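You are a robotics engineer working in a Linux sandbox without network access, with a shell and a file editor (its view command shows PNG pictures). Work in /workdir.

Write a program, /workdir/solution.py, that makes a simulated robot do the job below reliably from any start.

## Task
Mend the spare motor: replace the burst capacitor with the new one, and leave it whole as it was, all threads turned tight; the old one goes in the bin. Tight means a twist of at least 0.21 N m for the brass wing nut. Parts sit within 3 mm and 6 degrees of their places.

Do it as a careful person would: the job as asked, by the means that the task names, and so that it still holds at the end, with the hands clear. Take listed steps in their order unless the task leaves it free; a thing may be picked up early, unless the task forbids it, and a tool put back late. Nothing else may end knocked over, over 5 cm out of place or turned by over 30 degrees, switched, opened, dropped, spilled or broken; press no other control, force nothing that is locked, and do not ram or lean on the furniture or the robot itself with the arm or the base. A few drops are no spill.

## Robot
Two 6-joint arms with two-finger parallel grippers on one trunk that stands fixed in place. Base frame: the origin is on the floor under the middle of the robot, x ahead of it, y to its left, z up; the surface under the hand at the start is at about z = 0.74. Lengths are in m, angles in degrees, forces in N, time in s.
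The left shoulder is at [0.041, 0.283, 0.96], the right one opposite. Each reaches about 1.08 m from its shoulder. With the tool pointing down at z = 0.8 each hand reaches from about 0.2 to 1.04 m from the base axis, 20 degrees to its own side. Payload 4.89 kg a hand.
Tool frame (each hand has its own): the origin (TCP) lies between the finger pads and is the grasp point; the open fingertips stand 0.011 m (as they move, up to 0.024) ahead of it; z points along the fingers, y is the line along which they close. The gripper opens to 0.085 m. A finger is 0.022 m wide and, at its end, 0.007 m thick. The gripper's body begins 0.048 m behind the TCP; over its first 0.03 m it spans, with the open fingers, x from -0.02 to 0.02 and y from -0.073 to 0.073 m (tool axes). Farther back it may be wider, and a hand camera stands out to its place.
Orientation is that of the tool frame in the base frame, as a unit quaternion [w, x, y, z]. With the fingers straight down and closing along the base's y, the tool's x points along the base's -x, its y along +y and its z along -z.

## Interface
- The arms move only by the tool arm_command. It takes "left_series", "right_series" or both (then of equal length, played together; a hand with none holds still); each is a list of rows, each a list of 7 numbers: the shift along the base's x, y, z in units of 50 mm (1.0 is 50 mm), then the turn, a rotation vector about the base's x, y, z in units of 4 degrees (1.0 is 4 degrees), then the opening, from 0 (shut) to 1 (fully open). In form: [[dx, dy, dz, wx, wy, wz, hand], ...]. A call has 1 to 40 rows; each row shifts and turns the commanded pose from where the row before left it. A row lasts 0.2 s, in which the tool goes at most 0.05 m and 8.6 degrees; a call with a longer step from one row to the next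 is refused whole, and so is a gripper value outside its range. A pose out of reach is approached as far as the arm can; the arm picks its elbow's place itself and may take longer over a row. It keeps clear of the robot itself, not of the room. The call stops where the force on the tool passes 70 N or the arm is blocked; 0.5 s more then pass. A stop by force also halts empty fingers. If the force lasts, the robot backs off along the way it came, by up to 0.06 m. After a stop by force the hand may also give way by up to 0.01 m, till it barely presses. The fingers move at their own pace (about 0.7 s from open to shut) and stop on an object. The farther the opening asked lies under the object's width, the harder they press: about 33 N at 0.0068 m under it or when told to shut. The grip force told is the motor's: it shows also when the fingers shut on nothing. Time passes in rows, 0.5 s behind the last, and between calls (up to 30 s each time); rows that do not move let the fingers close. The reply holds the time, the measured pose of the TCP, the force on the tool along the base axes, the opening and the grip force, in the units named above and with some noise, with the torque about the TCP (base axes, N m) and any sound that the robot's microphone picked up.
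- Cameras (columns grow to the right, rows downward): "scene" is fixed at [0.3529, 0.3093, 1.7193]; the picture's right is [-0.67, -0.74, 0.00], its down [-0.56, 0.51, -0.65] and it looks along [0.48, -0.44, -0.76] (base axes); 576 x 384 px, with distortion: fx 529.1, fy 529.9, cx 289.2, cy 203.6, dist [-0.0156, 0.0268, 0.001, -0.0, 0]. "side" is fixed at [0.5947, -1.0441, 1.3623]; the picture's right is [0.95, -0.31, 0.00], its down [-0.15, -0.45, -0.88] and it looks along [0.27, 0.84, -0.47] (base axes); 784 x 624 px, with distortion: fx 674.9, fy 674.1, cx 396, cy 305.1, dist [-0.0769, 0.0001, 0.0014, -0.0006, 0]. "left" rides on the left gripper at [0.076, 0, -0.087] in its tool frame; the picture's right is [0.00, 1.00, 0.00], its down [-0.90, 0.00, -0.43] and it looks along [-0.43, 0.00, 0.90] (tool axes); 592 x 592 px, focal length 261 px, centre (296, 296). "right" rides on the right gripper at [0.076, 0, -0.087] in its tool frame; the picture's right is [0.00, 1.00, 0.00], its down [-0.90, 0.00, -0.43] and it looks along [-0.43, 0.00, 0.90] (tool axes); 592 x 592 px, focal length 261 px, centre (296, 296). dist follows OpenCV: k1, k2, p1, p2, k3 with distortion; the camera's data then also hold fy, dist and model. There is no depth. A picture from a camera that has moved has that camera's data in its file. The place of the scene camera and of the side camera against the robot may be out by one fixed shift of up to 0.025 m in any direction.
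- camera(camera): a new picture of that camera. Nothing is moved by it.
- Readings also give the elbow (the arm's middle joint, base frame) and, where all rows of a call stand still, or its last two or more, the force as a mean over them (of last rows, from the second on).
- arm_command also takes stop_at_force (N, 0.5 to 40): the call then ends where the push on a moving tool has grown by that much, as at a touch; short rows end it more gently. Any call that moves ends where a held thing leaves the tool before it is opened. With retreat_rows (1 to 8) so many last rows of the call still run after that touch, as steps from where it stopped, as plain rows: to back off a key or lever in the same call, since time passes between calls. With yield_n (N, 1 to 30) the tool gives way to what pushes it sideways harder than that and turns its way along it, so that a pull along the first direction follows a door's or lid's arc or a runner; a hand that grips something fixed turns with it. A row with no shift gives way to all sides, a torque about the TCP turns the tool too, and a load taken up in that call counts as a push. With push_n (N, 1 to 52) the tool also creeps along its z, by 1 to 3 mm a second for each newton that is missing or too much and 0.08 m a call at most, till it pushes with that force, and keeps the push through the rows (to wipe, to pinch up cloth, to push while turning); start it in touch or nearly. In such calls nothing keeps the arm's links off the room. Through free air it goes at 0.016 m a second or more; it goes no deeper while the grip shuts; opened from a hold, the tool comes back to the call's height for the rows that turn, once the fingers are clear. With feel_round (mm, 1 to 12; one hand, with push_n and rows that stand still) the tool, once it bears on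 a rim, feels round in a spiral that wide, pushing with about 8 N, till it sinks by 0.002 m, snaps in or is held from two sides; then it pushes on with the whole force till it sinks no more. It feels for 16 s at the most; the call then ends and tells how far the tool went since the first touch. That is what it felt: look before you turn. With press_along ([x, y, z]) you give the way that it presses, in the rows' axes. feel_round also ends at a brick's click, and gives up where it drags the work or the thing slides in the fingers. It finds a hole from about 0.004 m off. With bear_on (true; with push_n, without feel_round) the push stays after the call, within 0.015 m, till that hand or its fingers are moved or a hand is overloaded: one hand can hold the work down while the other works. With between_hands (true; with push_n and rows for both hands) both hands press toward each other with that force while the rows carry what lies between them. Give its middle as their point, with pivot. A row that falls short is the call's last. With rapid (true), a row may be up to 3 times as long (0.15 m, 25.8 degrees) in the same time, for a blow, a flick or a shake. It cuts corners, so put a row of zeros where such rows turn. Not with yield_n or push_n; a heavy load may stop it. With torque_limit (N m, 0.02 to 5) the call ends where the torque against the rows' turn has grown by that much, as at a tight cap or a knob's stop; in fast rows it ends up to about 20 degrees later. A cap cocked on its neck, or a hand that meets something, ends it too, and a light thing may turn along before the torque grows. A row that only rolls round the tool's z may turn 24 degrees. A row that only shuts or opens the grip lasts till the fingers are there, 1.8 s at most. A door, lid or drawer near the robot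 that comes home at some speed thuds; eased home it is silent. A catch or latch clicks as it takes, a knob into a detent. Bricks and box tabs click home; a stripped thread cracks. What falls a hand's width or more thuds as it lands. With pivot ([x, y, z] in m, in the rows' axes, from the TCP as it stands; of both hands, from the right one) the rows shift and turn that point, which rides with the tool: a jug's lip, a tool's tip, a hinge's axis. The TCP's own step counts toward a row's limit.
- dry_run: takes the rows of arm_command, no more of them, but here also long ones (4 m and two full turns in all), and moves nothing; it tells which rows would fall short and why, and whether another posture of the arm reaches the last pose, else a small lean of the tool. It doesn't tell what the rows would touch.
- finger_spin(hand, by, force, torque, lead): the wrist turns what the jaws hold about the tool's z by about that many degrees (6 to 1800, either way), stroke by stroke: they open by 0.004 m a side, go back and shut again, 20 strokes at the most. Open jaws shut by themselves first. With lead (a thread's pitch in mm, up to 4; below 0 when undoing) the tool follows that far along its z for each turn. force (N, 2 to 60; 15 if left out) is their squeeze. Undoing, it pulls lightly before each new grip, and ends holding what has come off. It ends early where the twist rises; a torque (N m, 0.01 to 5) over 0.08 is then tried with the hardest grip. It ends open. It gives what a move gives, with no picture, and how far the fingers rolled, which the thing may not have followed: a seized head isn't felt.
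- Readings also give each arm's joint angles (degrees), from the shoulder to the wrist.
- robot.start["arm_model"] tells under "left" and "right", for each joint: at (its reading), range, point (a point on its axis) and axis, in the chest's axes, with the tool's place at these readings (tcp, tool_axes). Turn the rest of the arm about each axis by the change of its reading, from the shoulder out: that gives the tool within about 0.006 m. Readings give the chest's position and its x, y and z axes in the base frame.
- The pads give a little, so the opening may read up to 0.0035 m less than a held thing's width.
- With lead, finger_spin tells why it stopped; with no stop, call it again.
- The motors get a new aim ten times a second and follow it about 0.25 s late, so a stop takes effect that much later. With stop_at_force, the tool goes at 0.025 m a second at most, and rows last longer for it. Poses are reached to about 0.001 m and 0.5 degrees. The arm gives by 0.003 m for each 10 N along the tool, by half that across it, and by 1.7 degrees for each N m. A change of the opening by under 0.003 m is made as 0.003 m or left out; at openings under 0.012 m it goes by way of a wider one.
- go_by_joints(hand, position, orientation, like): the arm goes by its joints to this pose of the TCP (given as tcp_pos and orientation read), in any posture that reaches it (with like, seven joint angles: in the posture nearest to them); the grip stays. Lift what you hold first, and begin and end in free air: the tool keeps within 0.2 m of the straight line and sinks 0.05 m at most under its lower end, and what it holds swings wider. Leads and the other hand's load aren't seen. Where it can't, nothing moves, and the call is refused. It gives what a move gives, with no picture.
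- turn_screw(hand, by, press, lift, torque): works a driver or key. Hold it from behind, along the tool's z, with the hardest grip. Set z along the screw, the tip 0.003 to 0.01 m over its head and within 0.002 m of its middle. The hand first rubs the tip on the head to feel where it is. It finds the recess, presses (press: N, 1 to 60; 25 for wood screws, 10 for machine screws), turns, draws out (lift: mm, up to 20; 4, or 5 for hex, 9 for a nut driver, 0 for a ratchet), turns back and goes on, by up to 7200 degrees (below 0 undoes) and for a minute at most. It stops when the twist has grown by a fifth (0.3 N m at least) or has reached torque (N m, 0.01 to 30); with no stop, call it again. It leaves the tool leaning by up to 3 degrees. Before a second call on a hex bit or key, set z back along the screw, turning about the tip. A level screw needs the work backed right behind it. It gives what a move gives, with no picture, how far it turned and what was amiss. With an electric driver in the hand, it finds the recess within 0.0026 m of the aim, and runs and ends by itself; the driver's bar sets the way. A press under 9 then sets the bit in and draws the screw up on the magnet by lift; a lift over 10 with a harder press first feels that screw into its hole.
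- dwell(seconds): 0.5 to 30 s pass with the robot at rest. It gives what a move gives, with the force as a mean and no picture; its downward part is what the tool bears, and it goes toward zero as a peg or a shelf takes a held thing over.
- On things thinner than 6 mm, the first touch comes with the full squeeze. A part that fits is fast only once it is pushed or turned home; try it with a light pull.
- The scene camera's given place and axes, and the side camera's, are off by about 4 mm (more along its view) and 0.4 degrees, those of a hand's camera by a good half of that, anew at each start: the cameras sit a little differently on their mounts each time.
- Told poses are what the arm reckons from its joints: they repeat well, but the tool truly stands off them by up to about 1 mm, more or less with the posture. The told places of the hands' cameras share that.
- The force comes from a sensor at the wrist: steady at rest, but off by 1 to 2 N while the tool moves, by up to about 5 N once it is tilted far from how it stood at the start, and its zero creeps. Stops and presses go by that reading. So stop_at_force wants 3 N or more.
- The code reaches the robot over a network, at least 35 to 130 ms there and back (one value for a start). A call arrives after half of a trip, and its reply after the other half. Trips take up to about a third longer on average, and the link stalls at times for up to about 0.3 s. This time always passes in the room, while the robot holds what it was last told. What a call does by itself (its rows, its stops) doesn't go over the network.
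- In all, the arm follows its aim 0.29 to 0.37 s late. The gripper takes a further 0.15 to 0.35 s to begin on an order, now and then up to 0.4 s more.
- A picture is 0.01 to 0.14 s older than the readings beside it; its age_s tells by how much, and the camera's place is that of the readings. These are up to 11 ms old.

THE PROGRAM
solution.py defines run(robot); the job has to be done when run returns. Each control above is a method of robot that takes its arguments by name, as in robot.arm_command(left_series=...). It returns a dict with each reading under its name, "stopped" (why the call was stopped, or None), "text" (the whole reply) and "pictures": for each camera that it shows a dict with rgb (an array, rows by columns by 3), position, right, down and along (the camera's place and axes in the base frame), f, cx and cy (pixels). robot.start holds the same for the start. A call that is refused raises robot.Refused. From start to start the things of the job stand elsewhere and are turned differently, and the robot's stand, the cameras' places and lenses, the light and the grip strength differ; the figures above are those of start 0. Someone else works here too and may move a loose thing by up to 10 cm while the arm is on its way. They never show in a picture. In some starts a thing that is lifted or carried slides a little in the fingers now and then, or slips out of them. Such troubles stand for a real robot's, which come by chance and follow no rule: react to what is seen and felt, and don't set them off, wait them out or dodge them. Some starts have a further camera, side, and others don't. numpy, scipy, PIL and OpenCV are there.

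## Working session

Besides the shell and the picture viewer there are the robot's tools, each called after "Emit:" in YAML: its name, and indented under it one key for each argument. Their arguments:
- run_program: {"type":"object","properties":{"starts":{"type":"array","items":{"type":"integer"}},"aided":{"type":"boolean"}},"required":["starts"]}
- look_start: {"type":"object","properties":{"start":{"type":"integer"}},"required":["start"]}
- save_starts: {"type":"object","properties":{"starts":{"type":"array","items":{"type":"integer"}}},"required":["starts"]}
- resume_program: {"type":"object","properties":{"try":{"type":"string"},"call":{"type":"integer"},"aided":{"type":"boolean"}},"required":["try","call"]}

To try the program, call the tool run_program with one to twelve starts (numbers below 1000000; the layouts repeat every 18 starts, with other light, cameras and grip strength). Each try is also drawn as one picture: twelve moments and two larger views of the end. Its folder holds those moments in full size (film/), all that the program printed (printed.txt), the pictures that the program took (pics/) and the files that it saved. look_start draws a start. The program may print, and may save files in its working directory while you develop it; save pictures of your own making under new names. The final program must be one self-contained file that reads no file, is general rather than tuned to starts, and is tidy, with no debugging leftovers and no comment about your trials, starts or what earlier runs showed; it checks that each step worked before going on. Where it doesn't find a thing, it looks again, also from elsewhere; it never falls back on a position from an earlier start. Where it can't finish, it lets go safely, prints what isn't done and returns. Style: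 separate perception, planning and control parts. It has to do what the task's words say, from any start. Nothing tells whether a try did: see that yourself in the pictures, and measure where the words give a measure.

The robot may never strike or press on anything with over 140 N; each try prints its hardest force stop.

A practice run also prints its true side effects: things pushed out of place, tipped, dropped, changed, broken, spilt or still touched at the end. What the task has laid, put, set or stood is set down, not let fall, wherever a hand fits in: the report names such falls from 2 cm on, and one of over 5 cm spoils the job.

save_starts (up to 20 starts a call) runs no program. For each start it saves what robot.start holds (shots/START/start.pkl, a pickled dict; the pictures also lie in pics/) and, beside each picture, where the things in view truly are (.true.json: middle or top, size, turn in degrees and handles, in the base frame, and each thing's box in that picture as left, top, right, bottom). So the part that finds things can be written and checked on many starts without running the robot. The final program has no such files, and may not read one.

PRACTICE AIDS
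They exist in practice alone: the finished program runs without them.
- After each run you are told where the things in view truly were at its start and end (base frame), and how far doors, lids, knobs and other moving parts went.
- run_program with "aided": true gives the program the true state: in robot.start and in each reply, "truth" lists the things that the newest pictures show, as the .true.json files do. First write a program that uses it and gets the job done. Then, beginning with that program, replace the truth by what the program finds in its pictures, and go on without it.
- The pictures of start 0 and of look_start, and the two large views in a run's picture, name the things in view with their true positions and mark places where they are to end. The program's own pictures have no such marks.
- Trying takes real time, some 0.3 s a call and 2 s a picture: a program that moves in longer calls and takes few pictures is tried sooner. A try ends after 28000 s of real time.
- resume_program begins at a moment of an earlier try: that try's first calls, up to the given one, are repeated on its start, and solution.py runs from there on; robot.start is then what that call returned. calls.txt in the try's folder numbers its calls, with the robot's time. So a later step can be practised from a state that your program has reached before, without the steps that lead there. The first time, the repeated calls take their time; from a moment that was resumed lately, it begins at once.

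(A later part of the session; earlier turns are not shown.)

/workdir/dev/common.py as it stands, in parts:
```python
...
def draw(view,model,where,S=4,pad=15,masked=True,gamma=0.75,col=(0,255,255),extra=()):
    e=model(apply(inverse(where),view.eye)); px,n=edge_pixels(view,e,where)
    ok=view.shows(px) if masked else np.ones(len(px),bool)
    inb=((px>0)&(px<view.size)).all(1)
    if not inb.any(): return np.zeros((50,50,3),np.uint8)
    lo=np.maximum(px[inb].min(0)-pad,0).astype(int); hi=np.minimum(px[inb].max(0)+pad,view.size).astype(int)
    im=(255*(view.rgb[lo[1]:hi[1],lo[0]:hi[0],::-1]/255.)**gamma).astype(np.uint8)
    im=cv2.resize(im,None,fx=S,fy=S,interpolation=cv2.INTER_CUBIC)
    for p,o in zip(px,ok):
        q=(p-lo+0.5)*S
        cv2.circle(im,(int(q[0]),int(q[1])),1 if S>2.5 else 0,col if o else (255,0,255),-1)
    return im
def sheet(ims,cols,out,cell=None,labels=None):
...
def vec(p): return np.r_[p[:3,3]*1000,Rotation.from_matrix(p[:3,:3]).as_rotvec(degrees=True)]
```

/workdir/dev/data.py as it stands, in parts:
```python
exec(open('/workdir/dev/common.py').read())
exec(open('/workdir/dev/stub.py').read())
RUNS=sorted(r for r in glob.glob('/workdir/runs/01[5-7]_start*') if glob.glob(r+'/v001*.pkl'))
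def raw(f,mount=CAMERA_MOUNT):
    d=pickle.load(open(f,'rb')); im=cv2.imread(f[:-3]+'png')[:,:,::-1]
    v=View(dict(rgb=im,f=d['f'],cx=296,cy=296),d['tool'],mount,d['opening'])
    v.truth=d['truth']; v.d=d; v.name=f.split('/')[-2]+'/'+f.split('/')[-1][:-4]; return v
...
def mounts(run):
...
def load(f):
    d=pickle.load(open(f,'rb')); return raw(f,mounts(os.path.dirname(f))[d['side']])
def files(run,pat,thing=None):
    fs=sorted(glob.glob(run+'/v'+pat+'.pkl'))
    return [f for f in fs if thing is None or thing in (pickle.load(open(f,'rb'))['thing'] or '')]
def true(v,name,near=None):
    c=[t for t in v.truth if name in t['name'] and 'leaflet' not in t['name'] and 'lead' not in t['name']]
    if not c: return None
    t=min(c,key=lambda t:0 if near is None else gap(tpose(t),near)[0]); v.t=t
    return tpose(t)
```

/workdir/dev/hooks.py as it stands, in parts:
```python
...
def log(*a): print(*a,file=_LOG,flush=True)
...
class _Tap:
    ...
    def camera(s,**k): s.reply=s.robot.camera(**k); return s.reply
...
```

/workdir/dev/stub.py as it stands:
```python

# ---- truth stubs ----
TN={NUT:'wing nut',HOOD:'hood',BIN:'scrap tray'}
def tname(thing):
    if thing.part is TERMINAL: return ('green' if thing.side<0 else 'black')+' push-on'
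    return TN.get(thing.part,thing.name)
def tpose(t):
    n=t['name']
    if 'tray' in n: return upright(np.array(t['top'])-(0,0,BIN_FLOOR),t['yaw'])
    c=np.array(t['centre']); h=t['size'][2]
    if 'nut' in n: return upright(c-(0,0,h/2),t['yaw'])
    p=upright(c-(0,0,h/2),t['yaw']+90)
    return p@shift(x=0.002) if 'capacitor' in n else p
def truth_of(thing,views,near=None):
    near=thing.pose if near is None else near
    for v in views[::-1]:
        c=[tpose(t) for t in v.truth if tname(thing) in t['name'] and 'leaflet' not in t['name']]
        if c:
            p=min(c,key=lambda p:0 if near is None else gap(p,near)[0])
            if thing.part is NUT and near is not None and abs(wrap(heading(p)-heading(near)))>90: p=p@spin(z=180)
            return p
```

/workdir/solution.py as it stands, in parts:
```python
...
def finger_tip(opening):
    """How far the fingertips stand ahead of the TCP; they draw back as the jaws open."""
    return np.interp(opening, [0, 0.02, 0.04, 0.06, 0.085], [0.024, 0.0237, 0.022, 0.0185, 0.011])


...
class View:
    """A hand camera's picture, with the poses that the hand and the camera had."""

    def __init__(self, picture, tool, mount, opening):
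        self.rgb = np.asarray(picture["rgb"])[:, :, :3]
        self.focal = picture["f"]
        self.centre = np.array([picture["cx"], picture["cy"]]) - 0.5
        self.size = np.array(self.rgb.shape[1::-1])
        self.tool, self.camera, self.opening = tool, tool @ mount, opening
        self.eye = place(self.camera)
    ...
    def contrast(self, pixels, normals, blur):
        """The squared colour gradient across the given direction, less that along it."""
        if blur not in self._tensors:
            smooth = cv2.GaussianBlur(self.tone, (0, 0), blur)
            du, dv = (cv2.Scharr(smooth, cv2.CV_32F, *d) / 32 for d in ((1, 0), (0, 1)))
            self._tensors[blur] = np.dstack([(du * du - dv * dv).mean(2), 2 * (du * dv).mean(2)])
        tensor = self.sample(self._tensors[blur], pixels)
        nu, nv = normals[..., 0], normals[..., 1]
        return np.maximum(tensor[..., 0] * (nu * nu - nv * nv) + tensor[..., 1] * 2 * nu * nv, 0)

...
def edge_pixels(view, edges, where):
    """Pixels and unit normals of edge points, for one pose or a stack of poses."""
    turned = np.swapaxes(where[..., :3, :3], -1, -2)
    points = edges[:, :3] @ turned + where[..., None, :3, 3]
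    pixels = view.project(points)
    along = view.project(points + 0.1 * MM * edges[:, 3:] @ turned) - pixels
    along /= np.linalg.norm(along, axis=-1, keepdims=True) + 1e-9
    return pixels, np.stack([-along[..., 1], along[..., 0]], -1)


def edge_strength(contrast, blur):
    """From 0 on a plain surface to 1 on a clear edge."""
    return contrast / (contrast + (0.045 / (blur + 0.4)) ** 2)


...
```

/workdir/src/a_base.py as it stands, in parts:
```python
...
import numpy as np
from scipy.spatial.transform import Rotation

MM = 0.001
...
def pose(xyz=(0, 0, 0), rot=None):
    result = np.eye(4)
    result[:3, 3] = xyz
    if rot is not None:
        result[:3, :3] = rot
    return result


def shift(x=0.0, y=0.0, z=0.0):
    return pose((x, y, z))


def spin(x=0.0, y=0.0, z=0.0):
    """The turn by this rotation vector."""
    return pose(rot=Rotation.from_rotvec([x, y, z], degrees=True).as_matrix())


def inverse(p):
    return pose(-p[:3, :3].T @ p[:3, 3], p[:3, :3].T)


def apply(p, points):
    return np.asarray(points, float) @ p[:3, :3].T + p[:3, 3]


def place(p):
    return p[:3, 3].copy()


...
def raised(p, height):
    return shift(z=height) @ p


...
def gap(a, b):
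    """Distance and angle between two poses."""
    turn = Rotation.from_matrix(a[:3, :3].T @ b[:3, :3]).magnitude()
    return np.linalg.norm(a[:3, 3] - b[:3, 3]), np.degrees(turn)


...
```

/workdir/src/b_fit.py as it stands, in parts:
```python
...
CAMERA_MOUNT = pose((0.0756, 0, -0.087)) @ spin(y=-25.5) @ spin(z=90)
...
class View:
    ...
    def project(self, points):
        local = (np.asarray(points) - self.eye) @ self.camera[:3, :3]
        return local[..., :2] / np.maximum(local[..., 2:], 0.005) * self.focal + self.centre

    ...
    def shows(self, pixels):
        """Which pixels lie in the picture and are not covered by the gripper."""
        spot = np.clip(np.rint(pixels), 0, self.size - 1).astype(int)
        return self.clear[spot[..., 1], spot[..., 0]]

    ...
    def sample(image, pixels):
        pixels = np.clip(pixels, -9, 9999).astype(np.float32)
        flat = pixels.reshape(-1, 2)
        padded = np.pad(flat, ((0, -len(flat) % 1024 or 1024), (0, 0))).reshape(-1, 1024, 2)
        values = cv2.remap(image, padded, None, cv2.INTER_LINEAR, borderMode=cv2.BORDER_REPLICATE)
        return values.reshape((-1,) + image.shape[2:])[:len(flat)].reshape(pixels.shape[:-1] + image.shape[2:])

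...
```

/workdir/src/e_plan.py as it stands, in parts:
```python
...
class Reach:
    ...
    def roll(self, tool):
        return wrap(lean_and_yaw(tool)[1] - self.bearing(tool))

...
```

View /workdir/v/a.png

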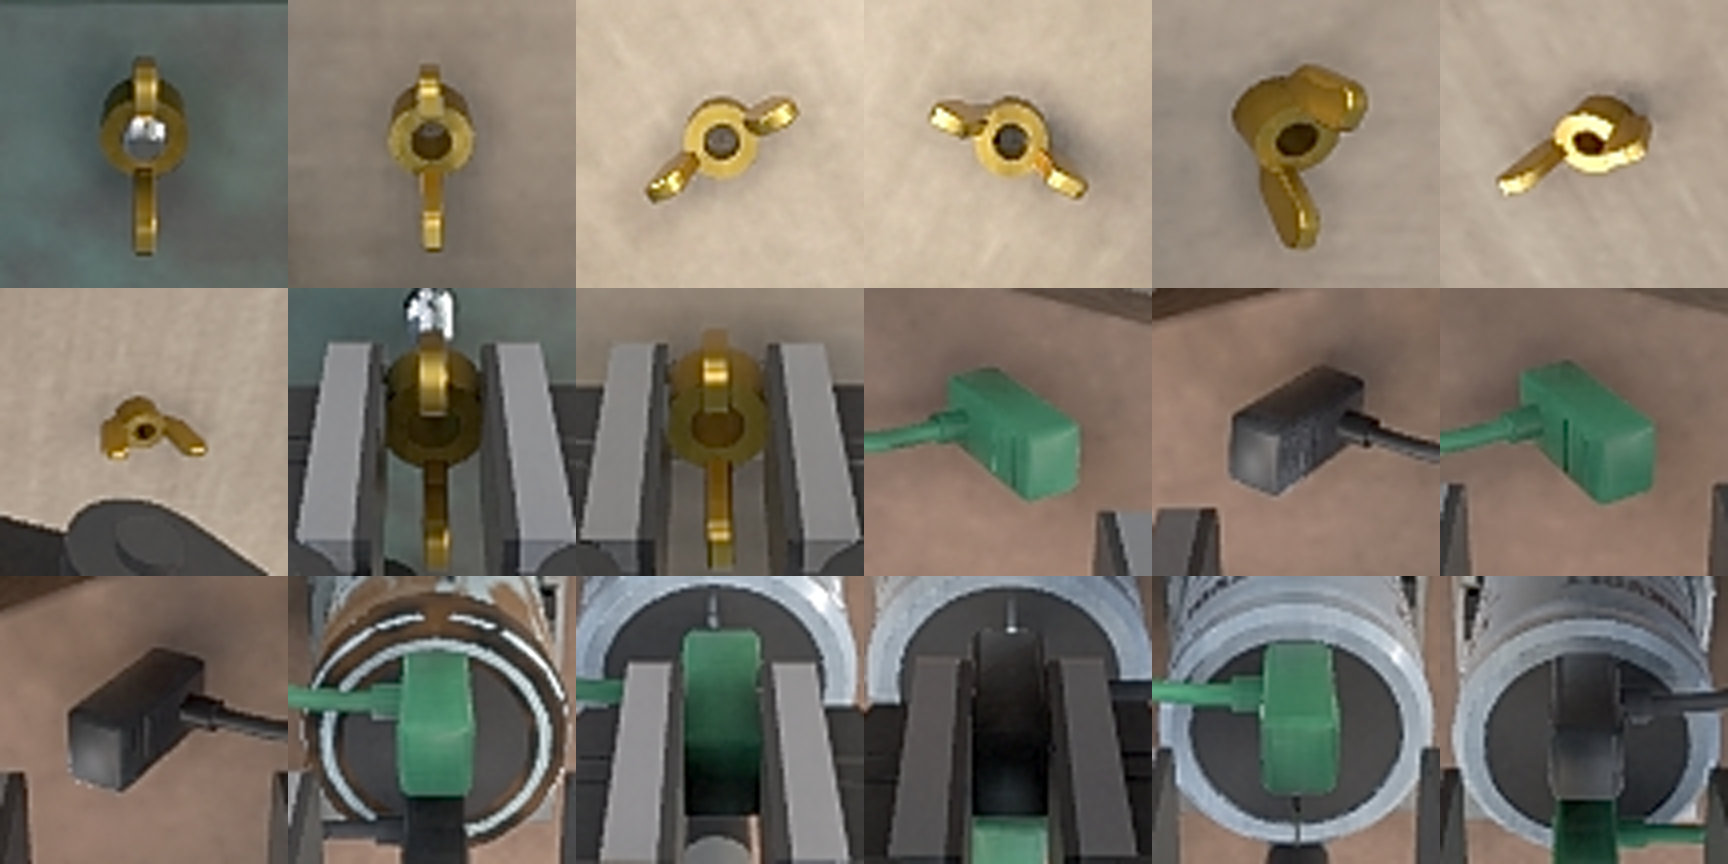

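```bash
cd /workdir && cat > dev/t3.py <<'E'
exec(open('/workdir/dev/data.py').read())
def plane(name,o,u,w,ru,rw,S,cond,runs=RUNS[1:7],flip=False,maxd=0.3):
    a,b=np.meshgrid(np.arange(ru[0],ru[1],1/S)+.5/S,np.arange(rw[1],rw[0],-1/S)-.5/S)
    P=(np.array(o)+a[...,None]*np.array(u)+b[...,None]*np.array(w))*MM
    acc=[]
    for R in runs:
        for f in files(R,'*'):
            d=pickle.load(open(f,'rb')); v=None
            for t in d['truth']:
                if name in t['name'] and 'leaflet' not in t['name'] and t.get('tilt',0)==0:
                  for p in ([tpose(t),tpose(t)@spin(z=180)] if flip else [tpose(t)]):
                    e=apply(inverse(p),place(d['tool']@CAMERA_MOUNT))-np.array(o)*MM; r=np.linalg.norm(e)
                    if r<maxd and cond(e/r,p):
                        v=v or load(f); px=v.project(apply(p,P))
                        if v.shows(px).mean()>0.97: acc.append(v.sample(v.rgb,px))
    print(name,len(acc))
    im=(255*(np.median(acc,0)[:,:,::-1]/255)**0.7).astype(np.uint8).copy()
    for x in np.arange(np.ceil(ru[0]/5)*5,ru[1],5):
        for y in np.arange(np.ceil(rw[0]/5)*5,rw[1],5): cv2.circle(im,(int((x-ru[0])*S),int((rw[1]-y)*S)),2 if (x==0 or y==0) else 1,(255,255,0) if (x or y) else (0,0,255),-1)
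    return im
if __name__=='__main__':
  X,Y,Z=np.eye(3)
  ims=[plane('nut',(0,1.5,0),X,Z,(-20,20),(-8,25),14,lambda e,p:e[1]>0.45 and p[2,3]<0.75,flip=True),
   plane('nut',(0,0,9),X,Y,(-20,20),(-16,16),14,lambda e,p:e[2]>0.93 and p[2,3]<0.75,flip=True),
   plane('nut',(0,0,18),X,Y,(-20,20),(-16,16),14,lambda e,p:e[2]>0.8 and p[2,3]<0.75,flip=True),
   plane('new capacitor',(0,0,89),X,Y,(-30,30),(-25,25),9,lambda e,p:e[2]>0.7,maxd=0.22),
   plane('new capacitor',(0,0,0),X,Z,(-35,30),(-5,105),5,lambda e,p:abs(e[1])>0.4 and abs(e[0])<0.12 and p[2,3]<0.76,maxd=0.5,runs=RUNS),
   plane('new capacitor',(-26.5,0,0),Y,Z,(-30,30),(-5,105),5,lambda e,p:e[0]<-0.3 and p[2,3]<0.76,maxd=0.5,runs=RUNS)]
  sheet(ims,3,'a')
E
python dev/t3.py
```

```text
nut 39
nut 50
nut 238
new capacitor 55
new capacitor 11
new capacitor 24
```

View /workdir/v/a.png

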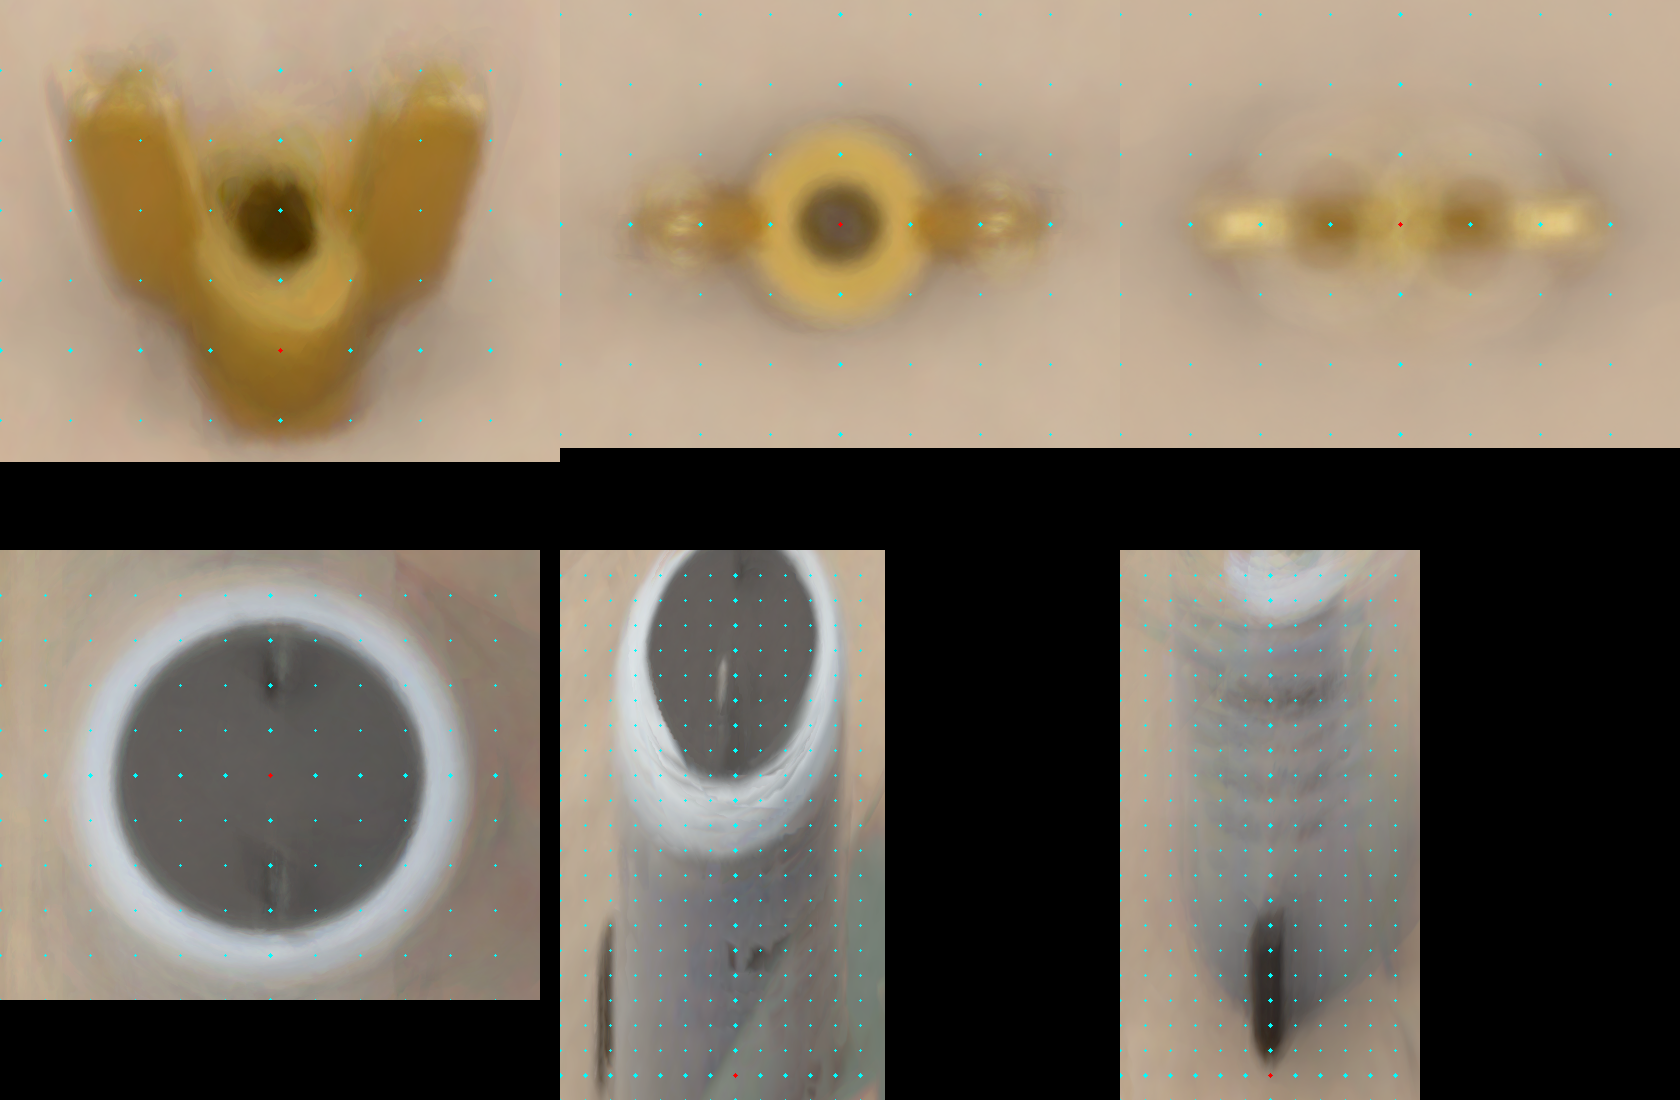

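```bash
cd /workdir && cat > dev/t4.py <<'E'
exec(open('/workdir/dev/data.py').read())
rng=np.random.default_rng(0)
def rnd(lo,hi,n=40): return rng.uniform(lo,hi,(n,3))*MM
C={}
def add(k,v,p,pts,wb):
    px=v.project(apply(p,pts)); px=px[v.shows(px)]
    if len(px): C.setdefault(k,[]).append(np.c_[v.sample(cv2.GaussianBlur(v.rgb,(0,0),0.8),px).astype(float),np.tile(wb,(len(px),1))])
W=[]
for R in RUNS:
    fs=files(R,'*'); w=[]
    for f in fs:
        v=load(f); wb=v.rgb[520:585,250:340].reshape(-1,3).mean(0); wb2=np.median(v.rgb[~v.clear&(v.rgb.max(2)<70)],0); w.append(wb)
        n=v.d['names']; U=v.d['unit']
        if U is None: continue
        far=int(os.path.basename(f)[1:4])<=11
        if far:
            add('table',v,U,rnd((-170,-100,0),(-140,200,0)),wb); add('floor',v,U,rnd((-900,-300,-740),(-600,300,-740)),wb); add('board',v,U,rnd((-45,90,20),(0,140,20),10),wb)
            p=true(v,'scrap tray')
            if p is not None: add('bin',v,p,rnd((-40,-40,20),(40,40,30)),wb)
            p=true(v,'new capacitor')
            if p is not None: add('cap',v,p,rnd((-10,-10,5),(10,10,40)),wb); add('captop',v,p,rnd((-8,-5,89),(8,5,89),10),wb)
            p=true(v,'hood')
            if p is not None: add('hood',v,p,np.vstack([rnd((-30,20,43),(30,40,43),20),rnd((-30,-40,43),(30,-20,43),20)]),wb); add('motor',v,U,rnd((130,-50,150),(170,50,150)),wb)
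        if n[-1] in('examine','let_go') or n[-1]=='take':
            for nm in ('nut','green push','black push'):
                p=true(v,nm,v.tool)
                if p is not None and p[2,3]<0.77 and gap(p,v.tool)[0]<0.13 and v.opening>0.025:
                    add(nm,v,p,np.vstack([rnd((9,-.3,8),(11,.3,14),8),rnd((-11,-.3,8),(-9,.3,14),8)]) if nm=='nut' else rnd((-2,-2,10),(2,2,16),15),wb)
    w=np.array(w); print(R[-11:],w.mean(0),w.std(0),np.log(w[:,[0,2]]/w[:,1:2]).mean(0).round(3),np.log(w[:,[0,2]]/w[:,1:2]).std(0).round(3))
pickle.dump(C,open('/tmp/C.pkl','wb'))
for k,c in C.items():
    c=np.vstack(c); a=np.log(c[:,:3]+8); b=np.log(c[:,3:]); u=a[:,[0,2]]-a[:,1:2]; u2=u-(b[:,[0,2]]-b[:,1:2])
    q=lambda x:np.percentile(x,[2,16,50,84,98]).round(2)
    print(f'{k:11s}',len(c),'G',q(c[:,1]),'r/g',q(u[:,0]),q(u2[:,0]),'b/g',q(u[:,1]),q(u2[:,1]))
E
python dev/t4.py
```

```text
015_start15 [35.04 31.99 29.56] [5.77 5.88 5.86] [ 0.09 -0.08] [0.03 0.03]
/016_start0 [29.52 28.33 27.6 ] [11.04 11.11 10.79] [ 0.05 -0.02] [0.05 0.04]
016_start11 [30.98 26.64 24.1 ] [5.69 5.52 5.39] [ 0.15 -0.1 ] [0.05 0.05]Traceback (most recent call last):
  File "/workdir/dev/t4.py", line 24, in <module>
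    if n[-1] in('examine','let_go') or n[-1]=='take':
       ~^^^^
IndexError: list index out of range
```

```bash
cd /workdir && sed -i "s/n=v.d\['names'\];/n=v.d['names'] or [''];/" dev/t4.py && python dev/t4.py
```

```text
015_start15 [35.04 31.99 29.56] [5.77 5.88 5.86] [ 0.09 -0.08] [0.03 0.03]
/016_start0 [29.52 28.33 27.6 ] [11.04 11.11 10.79] [ 0.05 -0.02] [0.05 0.04]
016_start11 [30.98 26.64 24.1 ] [5.69 5.52 5.39] [ 0.15 -0.1 ] [0.05 0.05]
016_start17 [33.09 29.   25.68] [8.41 7.92 7.14] [ 0.14 -0.12] [0.06 0.07]
/016_start2 [33.41 30.52 27.88] [7.2  6.87 6.46] [ 0.09 -0.09] [0.03 0.04]
/016_start5 [27.68 25.   22.75] [6.28 5.8  5.14] [ 0.1  -0.09] [0.03 0.04]
/016_start8 [29.24 26.72 24.16] [7.76 7.53 6.9 ] [ 0.09 -0.1 ] [0.03 0.04]
/017_start1 [29.52 26.58 26.15] [6.73 6.53 6.61] [ 0.11 -0.02] [0.04 0.05]
017_start10 [29.44 26.97 24.19] [6.16 5.63 5.  ] [ 0.09 -0.11] [0.03 0.05]
017_start12 [37.58 33.96 31.59] [9.15 8.61 7.88] [ 0.1  -0.07] [0.02 0.04]
017_start13 [38.04 33.92 32.64] [11.18 10.25  9.55] [ 0.12 -0.03] [0.02 0.04]
017_start14 [23.91 21.44 18.33] [3.86 3.82 3.73] [ 0.11 -0.16] [0.03 0.05]
017_start17 [33.24 28.97 25.55] [8.27 7.77 7.05] [ 0.14 -0.13] [0.06 0.07]
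/017_start2 [29.41 26.51 23.98] [6.54 6.2  5.65] [ 0.11 -0.1 ] [0.03 0.04]
/017_start3 [24.02 21.73 20.63] [6.81 6.65 6.5 ] [ 0.11 -0.05] [0.03 0.04]
/017_start6 [24.69 21.68 19.74] [4.72 4.48 4.2 ] [ 0.13 -0.1 ] [0.03 0.05]
/017_start7 [27.6  25.31 23.94] [7.97 8.18 8.1 ] [ 0.1  -0.06] [0.04 0.04]
/017_start8 [30.17 27.62 24.98] [8.28 7.99 7.35] [ 0.09 -0.1 ] [0.03 0.04]
/017_start9 [32.82 29.31 26.71] [9.64 9.64 9.35] [ 0.12 -0.1 ] [0.05 0.04]
table       4912 G [118. 140. 165. 188. 214.] r/g [0.1  0.13 0.14 0.16 0.2 ] [-0.01  0.03  0.06  0.09  0.11] b/g [-0.22 -0.2  -0.18 -0.14 -0.09] [-0.16 -0.13 -0.1  -0.07 -0.01]
board       1330 G [ 74.  98. 123. 143. 163.] r/g [-0.17  0.01  0.27  0.3   0.33] [-0.27 -0.08  0.19  0.22  0.25] b/g [-0.5  -0.26 -0.22 -0.15 -0.06] [-0.45 -0.18 -0.15 -0.06  0.04]
bin         3604 G [ 58.    65.    74.    91.   111.94] r/g [0.55 0.64 0.7  0.75 0.79] [0.48 0.56 0.62 0.67 0.71] b/g [-0.29 -0.26 -0.23 -0.19 -0.14] [-0.22 -0.19 -0.15 -0.12 -0.08]
hood        4944 G [ 59.  74.  88. 105. 126.] r/g [-0.21 -0.16 -0.09  0.    0.07] [-0.3  -0.25 -0.18 -0.09 -0.02] b/g [-0.19 -0.14 -0.1  -0.06 -0.01] [-0.13 -0.06 -0.03  0.01  0.07]
motor       4187 G [ 10.    29.    52.    90.   195.28] r/g [-0.06  0.    0.03  0.08  0.14] [-0.16 -0.1  -0.05 -0.01  0.04] b/g [-0.11 -0.06 -0.02  0.02  0.07] [-0.03  0.01  0.05  0.09  0.16]
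floor       1217 G [ 15.32  29.    61.    92.44 127.68] r/g [-0.02  0.03  0.07  0.13  0.17] [-0.12 -0.08 -0.04  0.03  0.08] b/g [-0.18 -0.13 -0.06 -0.01  0.04] [-0.11 -0.06  0.02  0.1   0.14]
cap         4121 G [ 50.  72. 104. 151. 221.] r/g [-0.06 -0.03  0.01  0.05  0.11] [-0.15 -0.11 -0.08 -0.04 -0.  ] b/g [-0.08 -0.05 -0.01  0.03  0.06] [-0.01  0.03  0.06  0.09  0.13]
captop      906 G [46. 52. 60. 73. 83.] r/g [0.   0.03 0.05 0.08 0.12] [-0.09 -0.06 -0.03 -0.    0.02] b/g [-0.09 -0.07 -0.04  0.    0.02] [-0.02  0.01  0.03  0.06  0.1 ]
nut         1096 G [ 56.   78.2 136.  199.  232. ] r/g [0.04 0.11 0.21 0.39 0.48] [-0.05  0.01  0.11  0.32  0.4 ] b/g [-1.39 -1.06 -0.67 -0.38 -0.21] [-1.34 -1.01 -0.58 -0.28 -0.15]
green push  1906 G [ 60.   81.  116.  157.  196.9] r/g [-0.77 -0.68 -0.59 -0.45 -0.29] [-0.86 -0.81 -0.7  -0.55 -0.4 ] b/g [-0.45 -0.4  -0.35 -0.29 -0.24] [-0.31 -0.27 -0.23 -0.18 -0.12]
black push  660 G [ 16.    20.    30.    74.   140.46] r/g [-0.02  0.03  0.06  0.13  0.19] [-0.2  -0.11 -0.07 -0.03  0.03] b/g [-0.12 -0.07 -0.03  0.02  0.07] [-0.08 -0.03  0.04  0.08  0.12]
```

```bash
cd /workdir && cp src/b_fit.py /tmp/b_fit_old.py && cat > src/b_fit.py <<'E'

# ======================================================================================
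# Perception: pictures, shapes, and fitting the one to the other
# ======================================================================================

CAMERA_MOUNT = pose((0.0756, 0, -0.087)) @ spin(y=-25.5) @ spin(z=90)


def finger_tip(opening):
    """How far the fingertips stand ahead of the TCP; they draw back as the jaws open."""
    return np.interp(opening, [0, 0.02, 0.04, 0.06, 0.085], [0.024, 0.0237, 0.022, 0.0185, 0.011])


def corners(low, high):
    return np.array(list(itertools.product(*zip(low, high))), float)


def sample(image, pixels):
    """The image's values at an array of pixel positions."""
    flat = np.clip(pixels, -9, 9999).astype(np.float32).reshape(-1, 2)
    rows = np.pad(flat, ((0, -len(flat) % 1024 or 1024), (0, 0))).reshape(-1, 1024, 2)
    values = cv2.remap(image, rows, None, cv2.INTER_LINEAR, borderMode=cv2.BORDER_REPLICATE)
    return values.reshape((-1,) + image.shape[2:])[:len(flat)].reshape(pixels.shape[:-1] + image.shape[2:])


class View:
    """A hand camera's picture, with the poses that the hand and the camera had."""

    def __init__(self, picture, tool, mount, opening):
        self.rgb = np.ascontiguousarray(np.asarray(picture["rgb"])[:, :, :3])
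        self.focal = picture["f"]
        self.centre = np.array([picture["cx"], picture["cy"]]) - 0.5
        self.size = np.array(self.rgb.shape[1::-1])
        self.tool, self.camera, self.opening = tool, tool @ mount, opening
        self.eye = place(self.camera)
        self.clear = self._clear_of_gripper()
        self._maps = {}

    def project(self, points):
        local = (np.asarray(points) - self.eye) @ self.camera[:3, :3]
        return local[..., :2] / np.maximum(local[..., 2:], 0.005) * self.focal + self.centre

    def shows(self, pixels):
        """1 where a pixel lies in the picture and is not covered by the gripper, else 0."""
        return sample(self.clear, pixels)

    def likeness(self, pixels, colour):
        """From 0 to 1, how well the picture has that colour there."""
        if colour not in self._maps:
            red, green, blue = cv2.split(np.log(cv2.GaussianBlur(self.rgb.astype(np.float32), (0, 0), 0.6) + 8))
            self._maps[colour] = np.clip(0.5 + colour(red - green, blue - green, green) / 0.12, 0, 1)
        return sample(self._maps[colour], pixels)

    def contrast(self, pixels, normals, blur):
        """The squared colour gradient across the given direction, less that along it."""
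        if blur not in self._maps:
            smooth = cv2.GaussianBlur(np.log(self.rgb.astype(np.float32) + 25), (0, 0), blur)
            du, dv = (cv2.Scharr(smooth, cv2.CV_32F, *d) / 32 for d in ((1, 0), (0, 1)))
            self._maps[blur] = np.dstack([(du * du - dv * dv).mean(2), 2 * (du * dv).mean(2)])
        tensor = sample(self._maps[blur], pixels)
        nu, nv = normals[..., 0], normals[..., 1]
        return np.maximum(tensor[..., 0] * (nu * nu - nv * nv) + tensor[..., 1] * 2 * nu * nv, 0)

    def _clear_of_gripper(self):
        half, tip = self.opening / 2, finger_tip(self.opening)
        blocks = [corners((-0.02, -0.038, -0.085), (0.036, 0.038, -0.058))]
        for side in (-1, 1):
            pad = corners((-0.0115, side * (half - 0.0003), tip - 0.038), (0.0115, side * (half + 0.008), tip))
            back = corners((-0.008, side * (half + 0.007), tip - 0.038), (0.008, side * (half + 0.015), tip - 0.004))
            joint = corners((-0.006, side * half, tip - 0.05), (0.02, side * (half + 0.03), tip - 0.036))
            root = corners((-0.006, side * 0.02, -0.085), (0.02, side * 0.075, -0.062))
            blocks += [pad, back, np.vstack([joint, root])]
        mask = np.zeros(self.size[::-1], np.uint8)
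        mask[2:-2, 2:-2] = 1
        for block in blocks:
            pixels = np.clip(self.project(apply(self.tool, block)), -2000, 2000)
            cv2.fillConvexPoly(mask, cv2.convexHull(np.rint(pixels).astype(np.int32)), 0)
        return mask.astype(np.float32)


def line(a, b, step):
    """Edge points between two ends: rows of a point and a direction."""
    a, b = np.array(a, float), np.array(b, float)
    length = np.linalg.norm(b - a)
    count = max(round(length / step), 1)
    along = (np.arange(count)[:, None] + 0.5) / count
    return np.hstack([a + along * (b - a), np.tile((b - a) / length, (count, 1))])


def circle(radius, z, x=0.0, y=0.0, sides=32):
    angle = np.linspace(0, 2 * np.pi, sides, endpoint=False)
    return np.c_[x + radius * np.cos(angle), y + radius * np.sin(angle), np.full(sides, z)]


def lathe(*profile, **options):
    """The corners of a round body, from (radius, height) pairs."""
    return np.vstack([circle(radius, z, **options) for radius, z in profile])


def loop(points):
    return list(zip(points, np.roll(points, -1, 0)))


class Solid:
    """A convex body, given by its corners."""

    def __init__(self, points, step):
        hull = ConvexHull(points)
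        self.planes = np.unique(hull.equations.round(7), axis=0)
        rows = []
        for face, neighbours in enumerate(hull.neighbors):
            for k, other in enumerate(neighbours):
                normals = hull.equations[[face, other], :3]
                if face < other and normals[0] @ normals[1] < 0.9999:
                    edge = line(*hull.points[np.delete(hull.simplices[face], k)], step)
                    rows.append(np.hstack([edge, np.tile(normals.ravel(), (len(edge), 1))]))
        self.edges, self.first, self.second = np.split(np.vstack(rows), [6, 9], axis=1)
        self.sharp = (self.first * self.second).sum(1) < 0.5

    def edges_from(self, eye):
        """Its outline and the sharp edges that face the eye."""
        first, second = (((eye - self.edges[:, :3]) * normal).sum(1) > 0 for normal in (self.first, self.second))
        return self.edges[(first != second) | (first & self.sharp)]

    def hides(self, points, eye):
        outside = points @ self.planes[:, :3].T + self.planes[:, 3] + 0.1 * MM
        nearing = -(eye - points) @ self.planes[:, :3].T
        cuts = outside / np.where(np.abs(nearing) < 1e-12, 1e-12, nearing)
        return np.where(nearing >= 0, cuts, 0).max(1).clip(0) < np.where(nearing < 0, cuts, 1).min(1)


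class Shape:
    """How a part looks: convex solids, lines drawn on them, and points that show its colour.

    All sizes are given in mm; step is the spacing of the points along the edges.
    """

    def __init__(self, solids, marks=(), core=(), step=1.5):
        self.solids = [Solid(np.array(points) * MM, step * MM) for points in solids]
        self.corners = np.vstack([np.zeros((0, 3)), *solids]) * MM
        self.marks = np.vstack([np.zeros((0, 6))] + [line(*np.array(ends) * MM, step * MM) for ends in marks])
        self.core = np.array(core, float).reshape(-1, 3) * MM

    def edges_from(self, eye):
        edges = np.vstack([self.marks] + [solid.edges_from(eye) for solid in self.solids])
        for solid in self.solids:
            edges = edges[~solid.hides(edges[:, :3], eye)]
        return edges


def edge_pixels(view, edges, where):
    """Pixels and unit normals of edge points, for one pose or a stack of poses."""
    turned = np.swapaxes(where[..., :3, :3], -1, -2)
    points = edges[:, :3] @ turned + where[..., None, :3, 3]
    pixels = view.project(points)
    along = view.project(points + 0.1 * MM * edges[:, 3:] @ turned) - pixels
    along /= np.linalg.norm(along, axis=-1, keepdims=True) + 1e-9
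    return pixels, np.stack([-along[..., 1], along[..., 0]], -1)


def edge_strength(contrast, blur):
    """From 0 on a plain surface to 1 on a clear edge."""
    return contrast / (contrast + (0.045 / (blur + 0.4)) ** 2)


def nearest_edges(view, pixels, normals, spread, blur=0.7):
    """For each of a shape's edge points: how far across it the picture's edge lies, and how surely."""
    offsets = np.arange(-np.ceil(2 * spread) - 1, np.ceil(2 * spread) + 1.1, 0.5)
    contrast = view.contrast(pixels[:, None] + offsets[:, None] * normals[:, None], normals[:, None], blur)
    before, here, after = np.sqrt(contrast[:, :-2]), np.sqrt(contrast[:, 1:-1]), np.sqrt(contrast[:, 2:])
    peak = (here >= before) & (here > after)
    across = offsets[1:-1] + peak * 0.25 * (after - before) / np.maximum(2 * here - before - after, 1e-9)
    weight = peak * edge_strength(contrast[:, 1:-1], blur) * np.exp(-0.5 * (across / spread) ** 2)
    total = weight.sum(1)
    return (weight * across).sum(1) / (total + 1e-9), np.minimum(total, 1)


def fit_edges(shape, views, guess, slack, frame=None, reach=2.0, masked=True):
    """Pull a pose onto the pictures' edges. Returns it, and the share of the edges that were found.

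    slack is how far it is expected to be off along and about the axes of the frame (its own, if
    none is given), and reach how many pixels that makes.
    """
    frame = guess if frame is None else frame
    slack = np.array(slack, float)
    free = np.flatnonzero(slack)

    def moved(change):
        return frame @ shift(*change[:3]) @ spin(*change[3:]) @ inverse(frame) @ guess

    change, found = np.zeros(6), 0.0
    for spread in [*np.geomspace(reach, 0.8, 7), 0.8, 0.8]:
        where = moved(change)
        probes = np.array([moved(change + 0.01 * slack * (np.arange(6) == k)) for k in free])
        normal, right = np.eye(len(free)), -change[free] / slack[free]
        hits = []
        for view in views:
            edges = shape.edges_from(apply(inverse(where), view.eye))
            if masked:
                edges = edges[view.shows(edge_pixels(view, edges, where)[0]) > 0.9]
            if len(edges) < 5:
                continue
            pixels, normals = edge_pixels(view, edges, where)
            miss, trust = nearest_edges(view, pixels, normals, spread)
            slopes = 100 * ((edge_pixels(view, edges, probes)[0] - pixels) * normals).sum(-1)
            normal += (slopes * trust) @ slopes.T
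            right += (slopes * trust) @ miss
            hits.append(trust)
        if not hits:
            return guess, 0.0
        change[free] += np.linalg.solve(normal, right) * slack[free]
        found = float(np.concatenate(hits).mean())
    return moved(change), found


def grid(spans, step):
    """Offsets in three directions, up to these spans."""
    axes = [np.arange(-round(span / step), round(span / step) + 1) * step for span in spans]
    return np.stack(np.meshgrid(*axes, indexing="ij"), -1).reshape(-1, 3)


def edge_match(shape, views, where, offsets, blur, masked=True):
    """How well the shape lies on the pictures' edges, shifted by each of the offsets."""
    total, count, whole = np.zeros(len(offsets)), np.zeros(len(offsets)), 0
    for view in views:
        edges = shape.edges_from(apply(inverse(raised(where, 0) + pose(offsets.mean(0)) - np.eye(4)), view.eye))
        edges = edges[::len(edges) // 120 + 1]
        normals = edge_pixels(view, edges, shift(*offsets.mean(0)) @ where)[1]
        pixels = view.project(apply(where, edges[:, :3]) + offsets[:, None])
        shown = view.shows(pixels) if masked else np.ones(pixels.shape[:2])
        total += (edge_strength(view.contrast(pixels, normals, blur), blur / 3) * shown).sum(1)
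        count += shown.sum(1)
        whole = max(whole, len(edges))
    return total / (count + 0.1 * whole + 1)


def colour_match(shape, colour, views, where, offsets):
    """How much of the shape has the colour in the pictures, shifted by each of the offsets."""
    points = apply(where, shape.core) + offsets[:, None]
    total, count = np.zeros(len(offsets)), np.zeros(len(offsets))
    for view in views:
        pixels = view.project(points)
        shown = view.shows(pixels)
        total += (view.likeness(pixels, colour) * shown).sum(1)
        count += shown.sum(1)
    return total / np.maximum(count, 0.4 * len(shape.core))
E
sed -i 's/edges = shape.edges_from(apply(inverse(raised(where, 0) + pose(offsets.mean(0)) - np.eye(4)), view.eye))/edges = shape.edges_from(apply(inverse(middle), view.eye))/; s/normals = edge_pixels(view, edges, shift(\*offsets.mean(0)) @ where)\[1\]/normals = edge_pixels(view, edges, middle)[1]/; s/^    total, count, whole = np.zeros(len(offsets)), np.zeros(len(offsets)), 0/    middle = shift(*offsets.mean(0)) @ where\n&/' src/b_fit.py
sed -i 's/^from scipy.spatial.transform import Rotation/from scipy.spatial import ConvexHull\n&/' src/a_base.py
cat > src/c_models.py <<'E'

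# ======================================================================================
# Perception: what the parts look like
# ======================================================================================

PAD_LINES = [((-10.4, 42.6, -20), (-10.4, 42.6, 7)), ((-7, 42.6, 10.8), (7, 42.6, 10.8)),
             ((11, 44.2, -25), (11, 44.2, 7)), ((11, 49.6, -25), (11, 49.6, 7)),
             ((11, 44, 8.1), (11, 49, 8.1)), ((11, 45, -26.15), (11, 49.5, -26.15))]
OPEN_PADS = Shape([], [np.array(ends) * (1, side, 1) for ends in PAD_LINES for side in (-1, 1)], step=0.8)

WING = [(4.5, 2), (11.5, 4.5), (15, 14.5), (14, 17.3), (11, 18), (8.5, 16.5), (4.5, 7)]
NUT_SHAPE = Shape([lathe((6.5, 0), (6.5, 9), sides=24)]
                  + [[(side * x, y, z) for x, z in WING for y in (-1.5, 1.5)] for side in (-1, 1)],
                  loop(circle(3, 9, sides=16)),
                  [*circle(4.8, 7, sides=8), *((side * x, 0, z) for side in (-1, 1) for x, z in ((8, 6), (10, 9), (11, 12), (12, 15)))],
                  step=1)
HOOD_SHAPE = Shape([corners((-32, -74, 0), (32, 74, 43)), lathe((12, 43), (12, 66))],
                   loop(circle(3.4, 43, y=-56, sides=12)) + loop(circle(3.4, 43, y=56, sides=12))
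                   + loop([(-32, -35, 10), (-32, 35, 10), (-32, 35, 32), (-32, -35, 32)]),
                   list(itertools.product((-24, 24), (-66, -40, 40, 66), (8, 40))), step=2)
TERMINAL_SHAPE = Shape([corners((-5, -6, 0), (5, 6, 26)), lathe((2.3, 5), (2.3, 11), x=-9, sides=12)[:, ::-1] * (1, 1, -1)],
                       core=list(itertools.product((-3, 3), (-4, 4), (3, 10, 17, 23))), step=1)
CAPACITOR_SHAPE = Shape([lathe((22.5, 0), (22.5, 85), (19.5, 89)), corners((-26.5, -3, 3), (-22, 3, 24)),
                         corners((-0.4, 9, 89), (0.4, 15, 98)), corners((-0.4, -15, 89), (0.4, -9, 98))],
                        loop(circle(17.2, 89, sides=64)),
                        lathe((16, 8), (16, 45), (14, 86), sides=6))
BIN_SHAPE = Shape([corners((-75, -65, 0), (75, 65, 50))],
                  core=list(itertools.product((-66, -30, 30, 66), (-56, 0, 56), (10, 46))), step=4)


def find_mount(view):
    """How the camera really sits on the hand, from where the open fingers show; None if unclear."""
    offsets = grid((6 * MM, 6 * MM, 8 * MM), 0.8 * MM) @ view.tool[:3, :3].T
    scores = edge_match(OPEN_PADS, [view], view.tool, offsets, 1.2, masked=False)
    guess = shift(*offsets[np.argmax(scores)]) @ view.tool
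    found, share = fit_edges(OPEN_PADS, [view], guess, (2 * MM,) * 3 + (0.25,) * 3, view.camera, masked=False)
    return inverse(found) @ view.camera if share > 0.55 else None
E
python - <<'E'
s=open('/workdir/dev/common.py').read()
s=s.replace("e=model(apply(inverse(where),view.eye))","e=model.edges_from(apply(inverse(where),view.eye))").replace("ok=view.shows(px) if","ok=view.shows(px)>0.9 if")
open('/workdir/dev/common.py','w').write(s)
E
sed -i 's/v\.sample(/sample(/g' dev/t*.py
cat > dev/t5.py <<'E'
exec(open('/workdir/dev/data.py').read())
for R in RUNS[:5]:
    for f in files(R,'00[12]*'):
        v=raw(f); print(vec(inverse(mounts(R)[v.d['side']])@find_mount(v)),end=' ')
R=RUNS[1]; ims=[]
for pat,n,sh,S in (('026*','hood',HOOD_SHAPE,2.3),('048*','hood',HOOD_SHAPE,3),('047*','hood',HOOD_SHAPE,3),('050*','new cap',CAPACITOR_SHAPE,3),('048*','new cap',CAPACITOR_SHAPE,5),('011*','new cap',CAPACITOR_SHAPE,4),('037*','scrap tray',BIN_SHAPE,1.8),('008*','scrap tray',BIN_SHAPE,3.4),('062*','green push',TERMINAL_SHAPE,8)):
    v=load(files(R,pat)[0]); p=true(v,n,v.tool); ims.append(draw(v,sh,p,S))
sheet(ims,3,'a',(590,480))
E
python dev/t5.py
```

```text
[-0.   -0.02  0.   -0.02  0.    0.  ] [-0.04 -0.04  0.02 -0.02  0.02 -0.01] [-0.02 -0.01  0.   -0.01  0.01  0.  ] [ 0.01 -0.02  0.01 -0.01 -0.    0.01] [-0.03 -0.02  0.02 -0.01  0.01 -0.  ] [ 0.04 -0.03  0.01 -0.02 -0.01  0.01] [-0.03 -0.03  0.01 -0.02  0.01 -0.02] [ 0.01  0.   -0.03 -0.   -0.01  0.  ] [ 0.01  0.01 -0.    0.01 -0.    0.01] [-0.01 -0.07  0.04 -0.04  0.01  0.  ] 
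```

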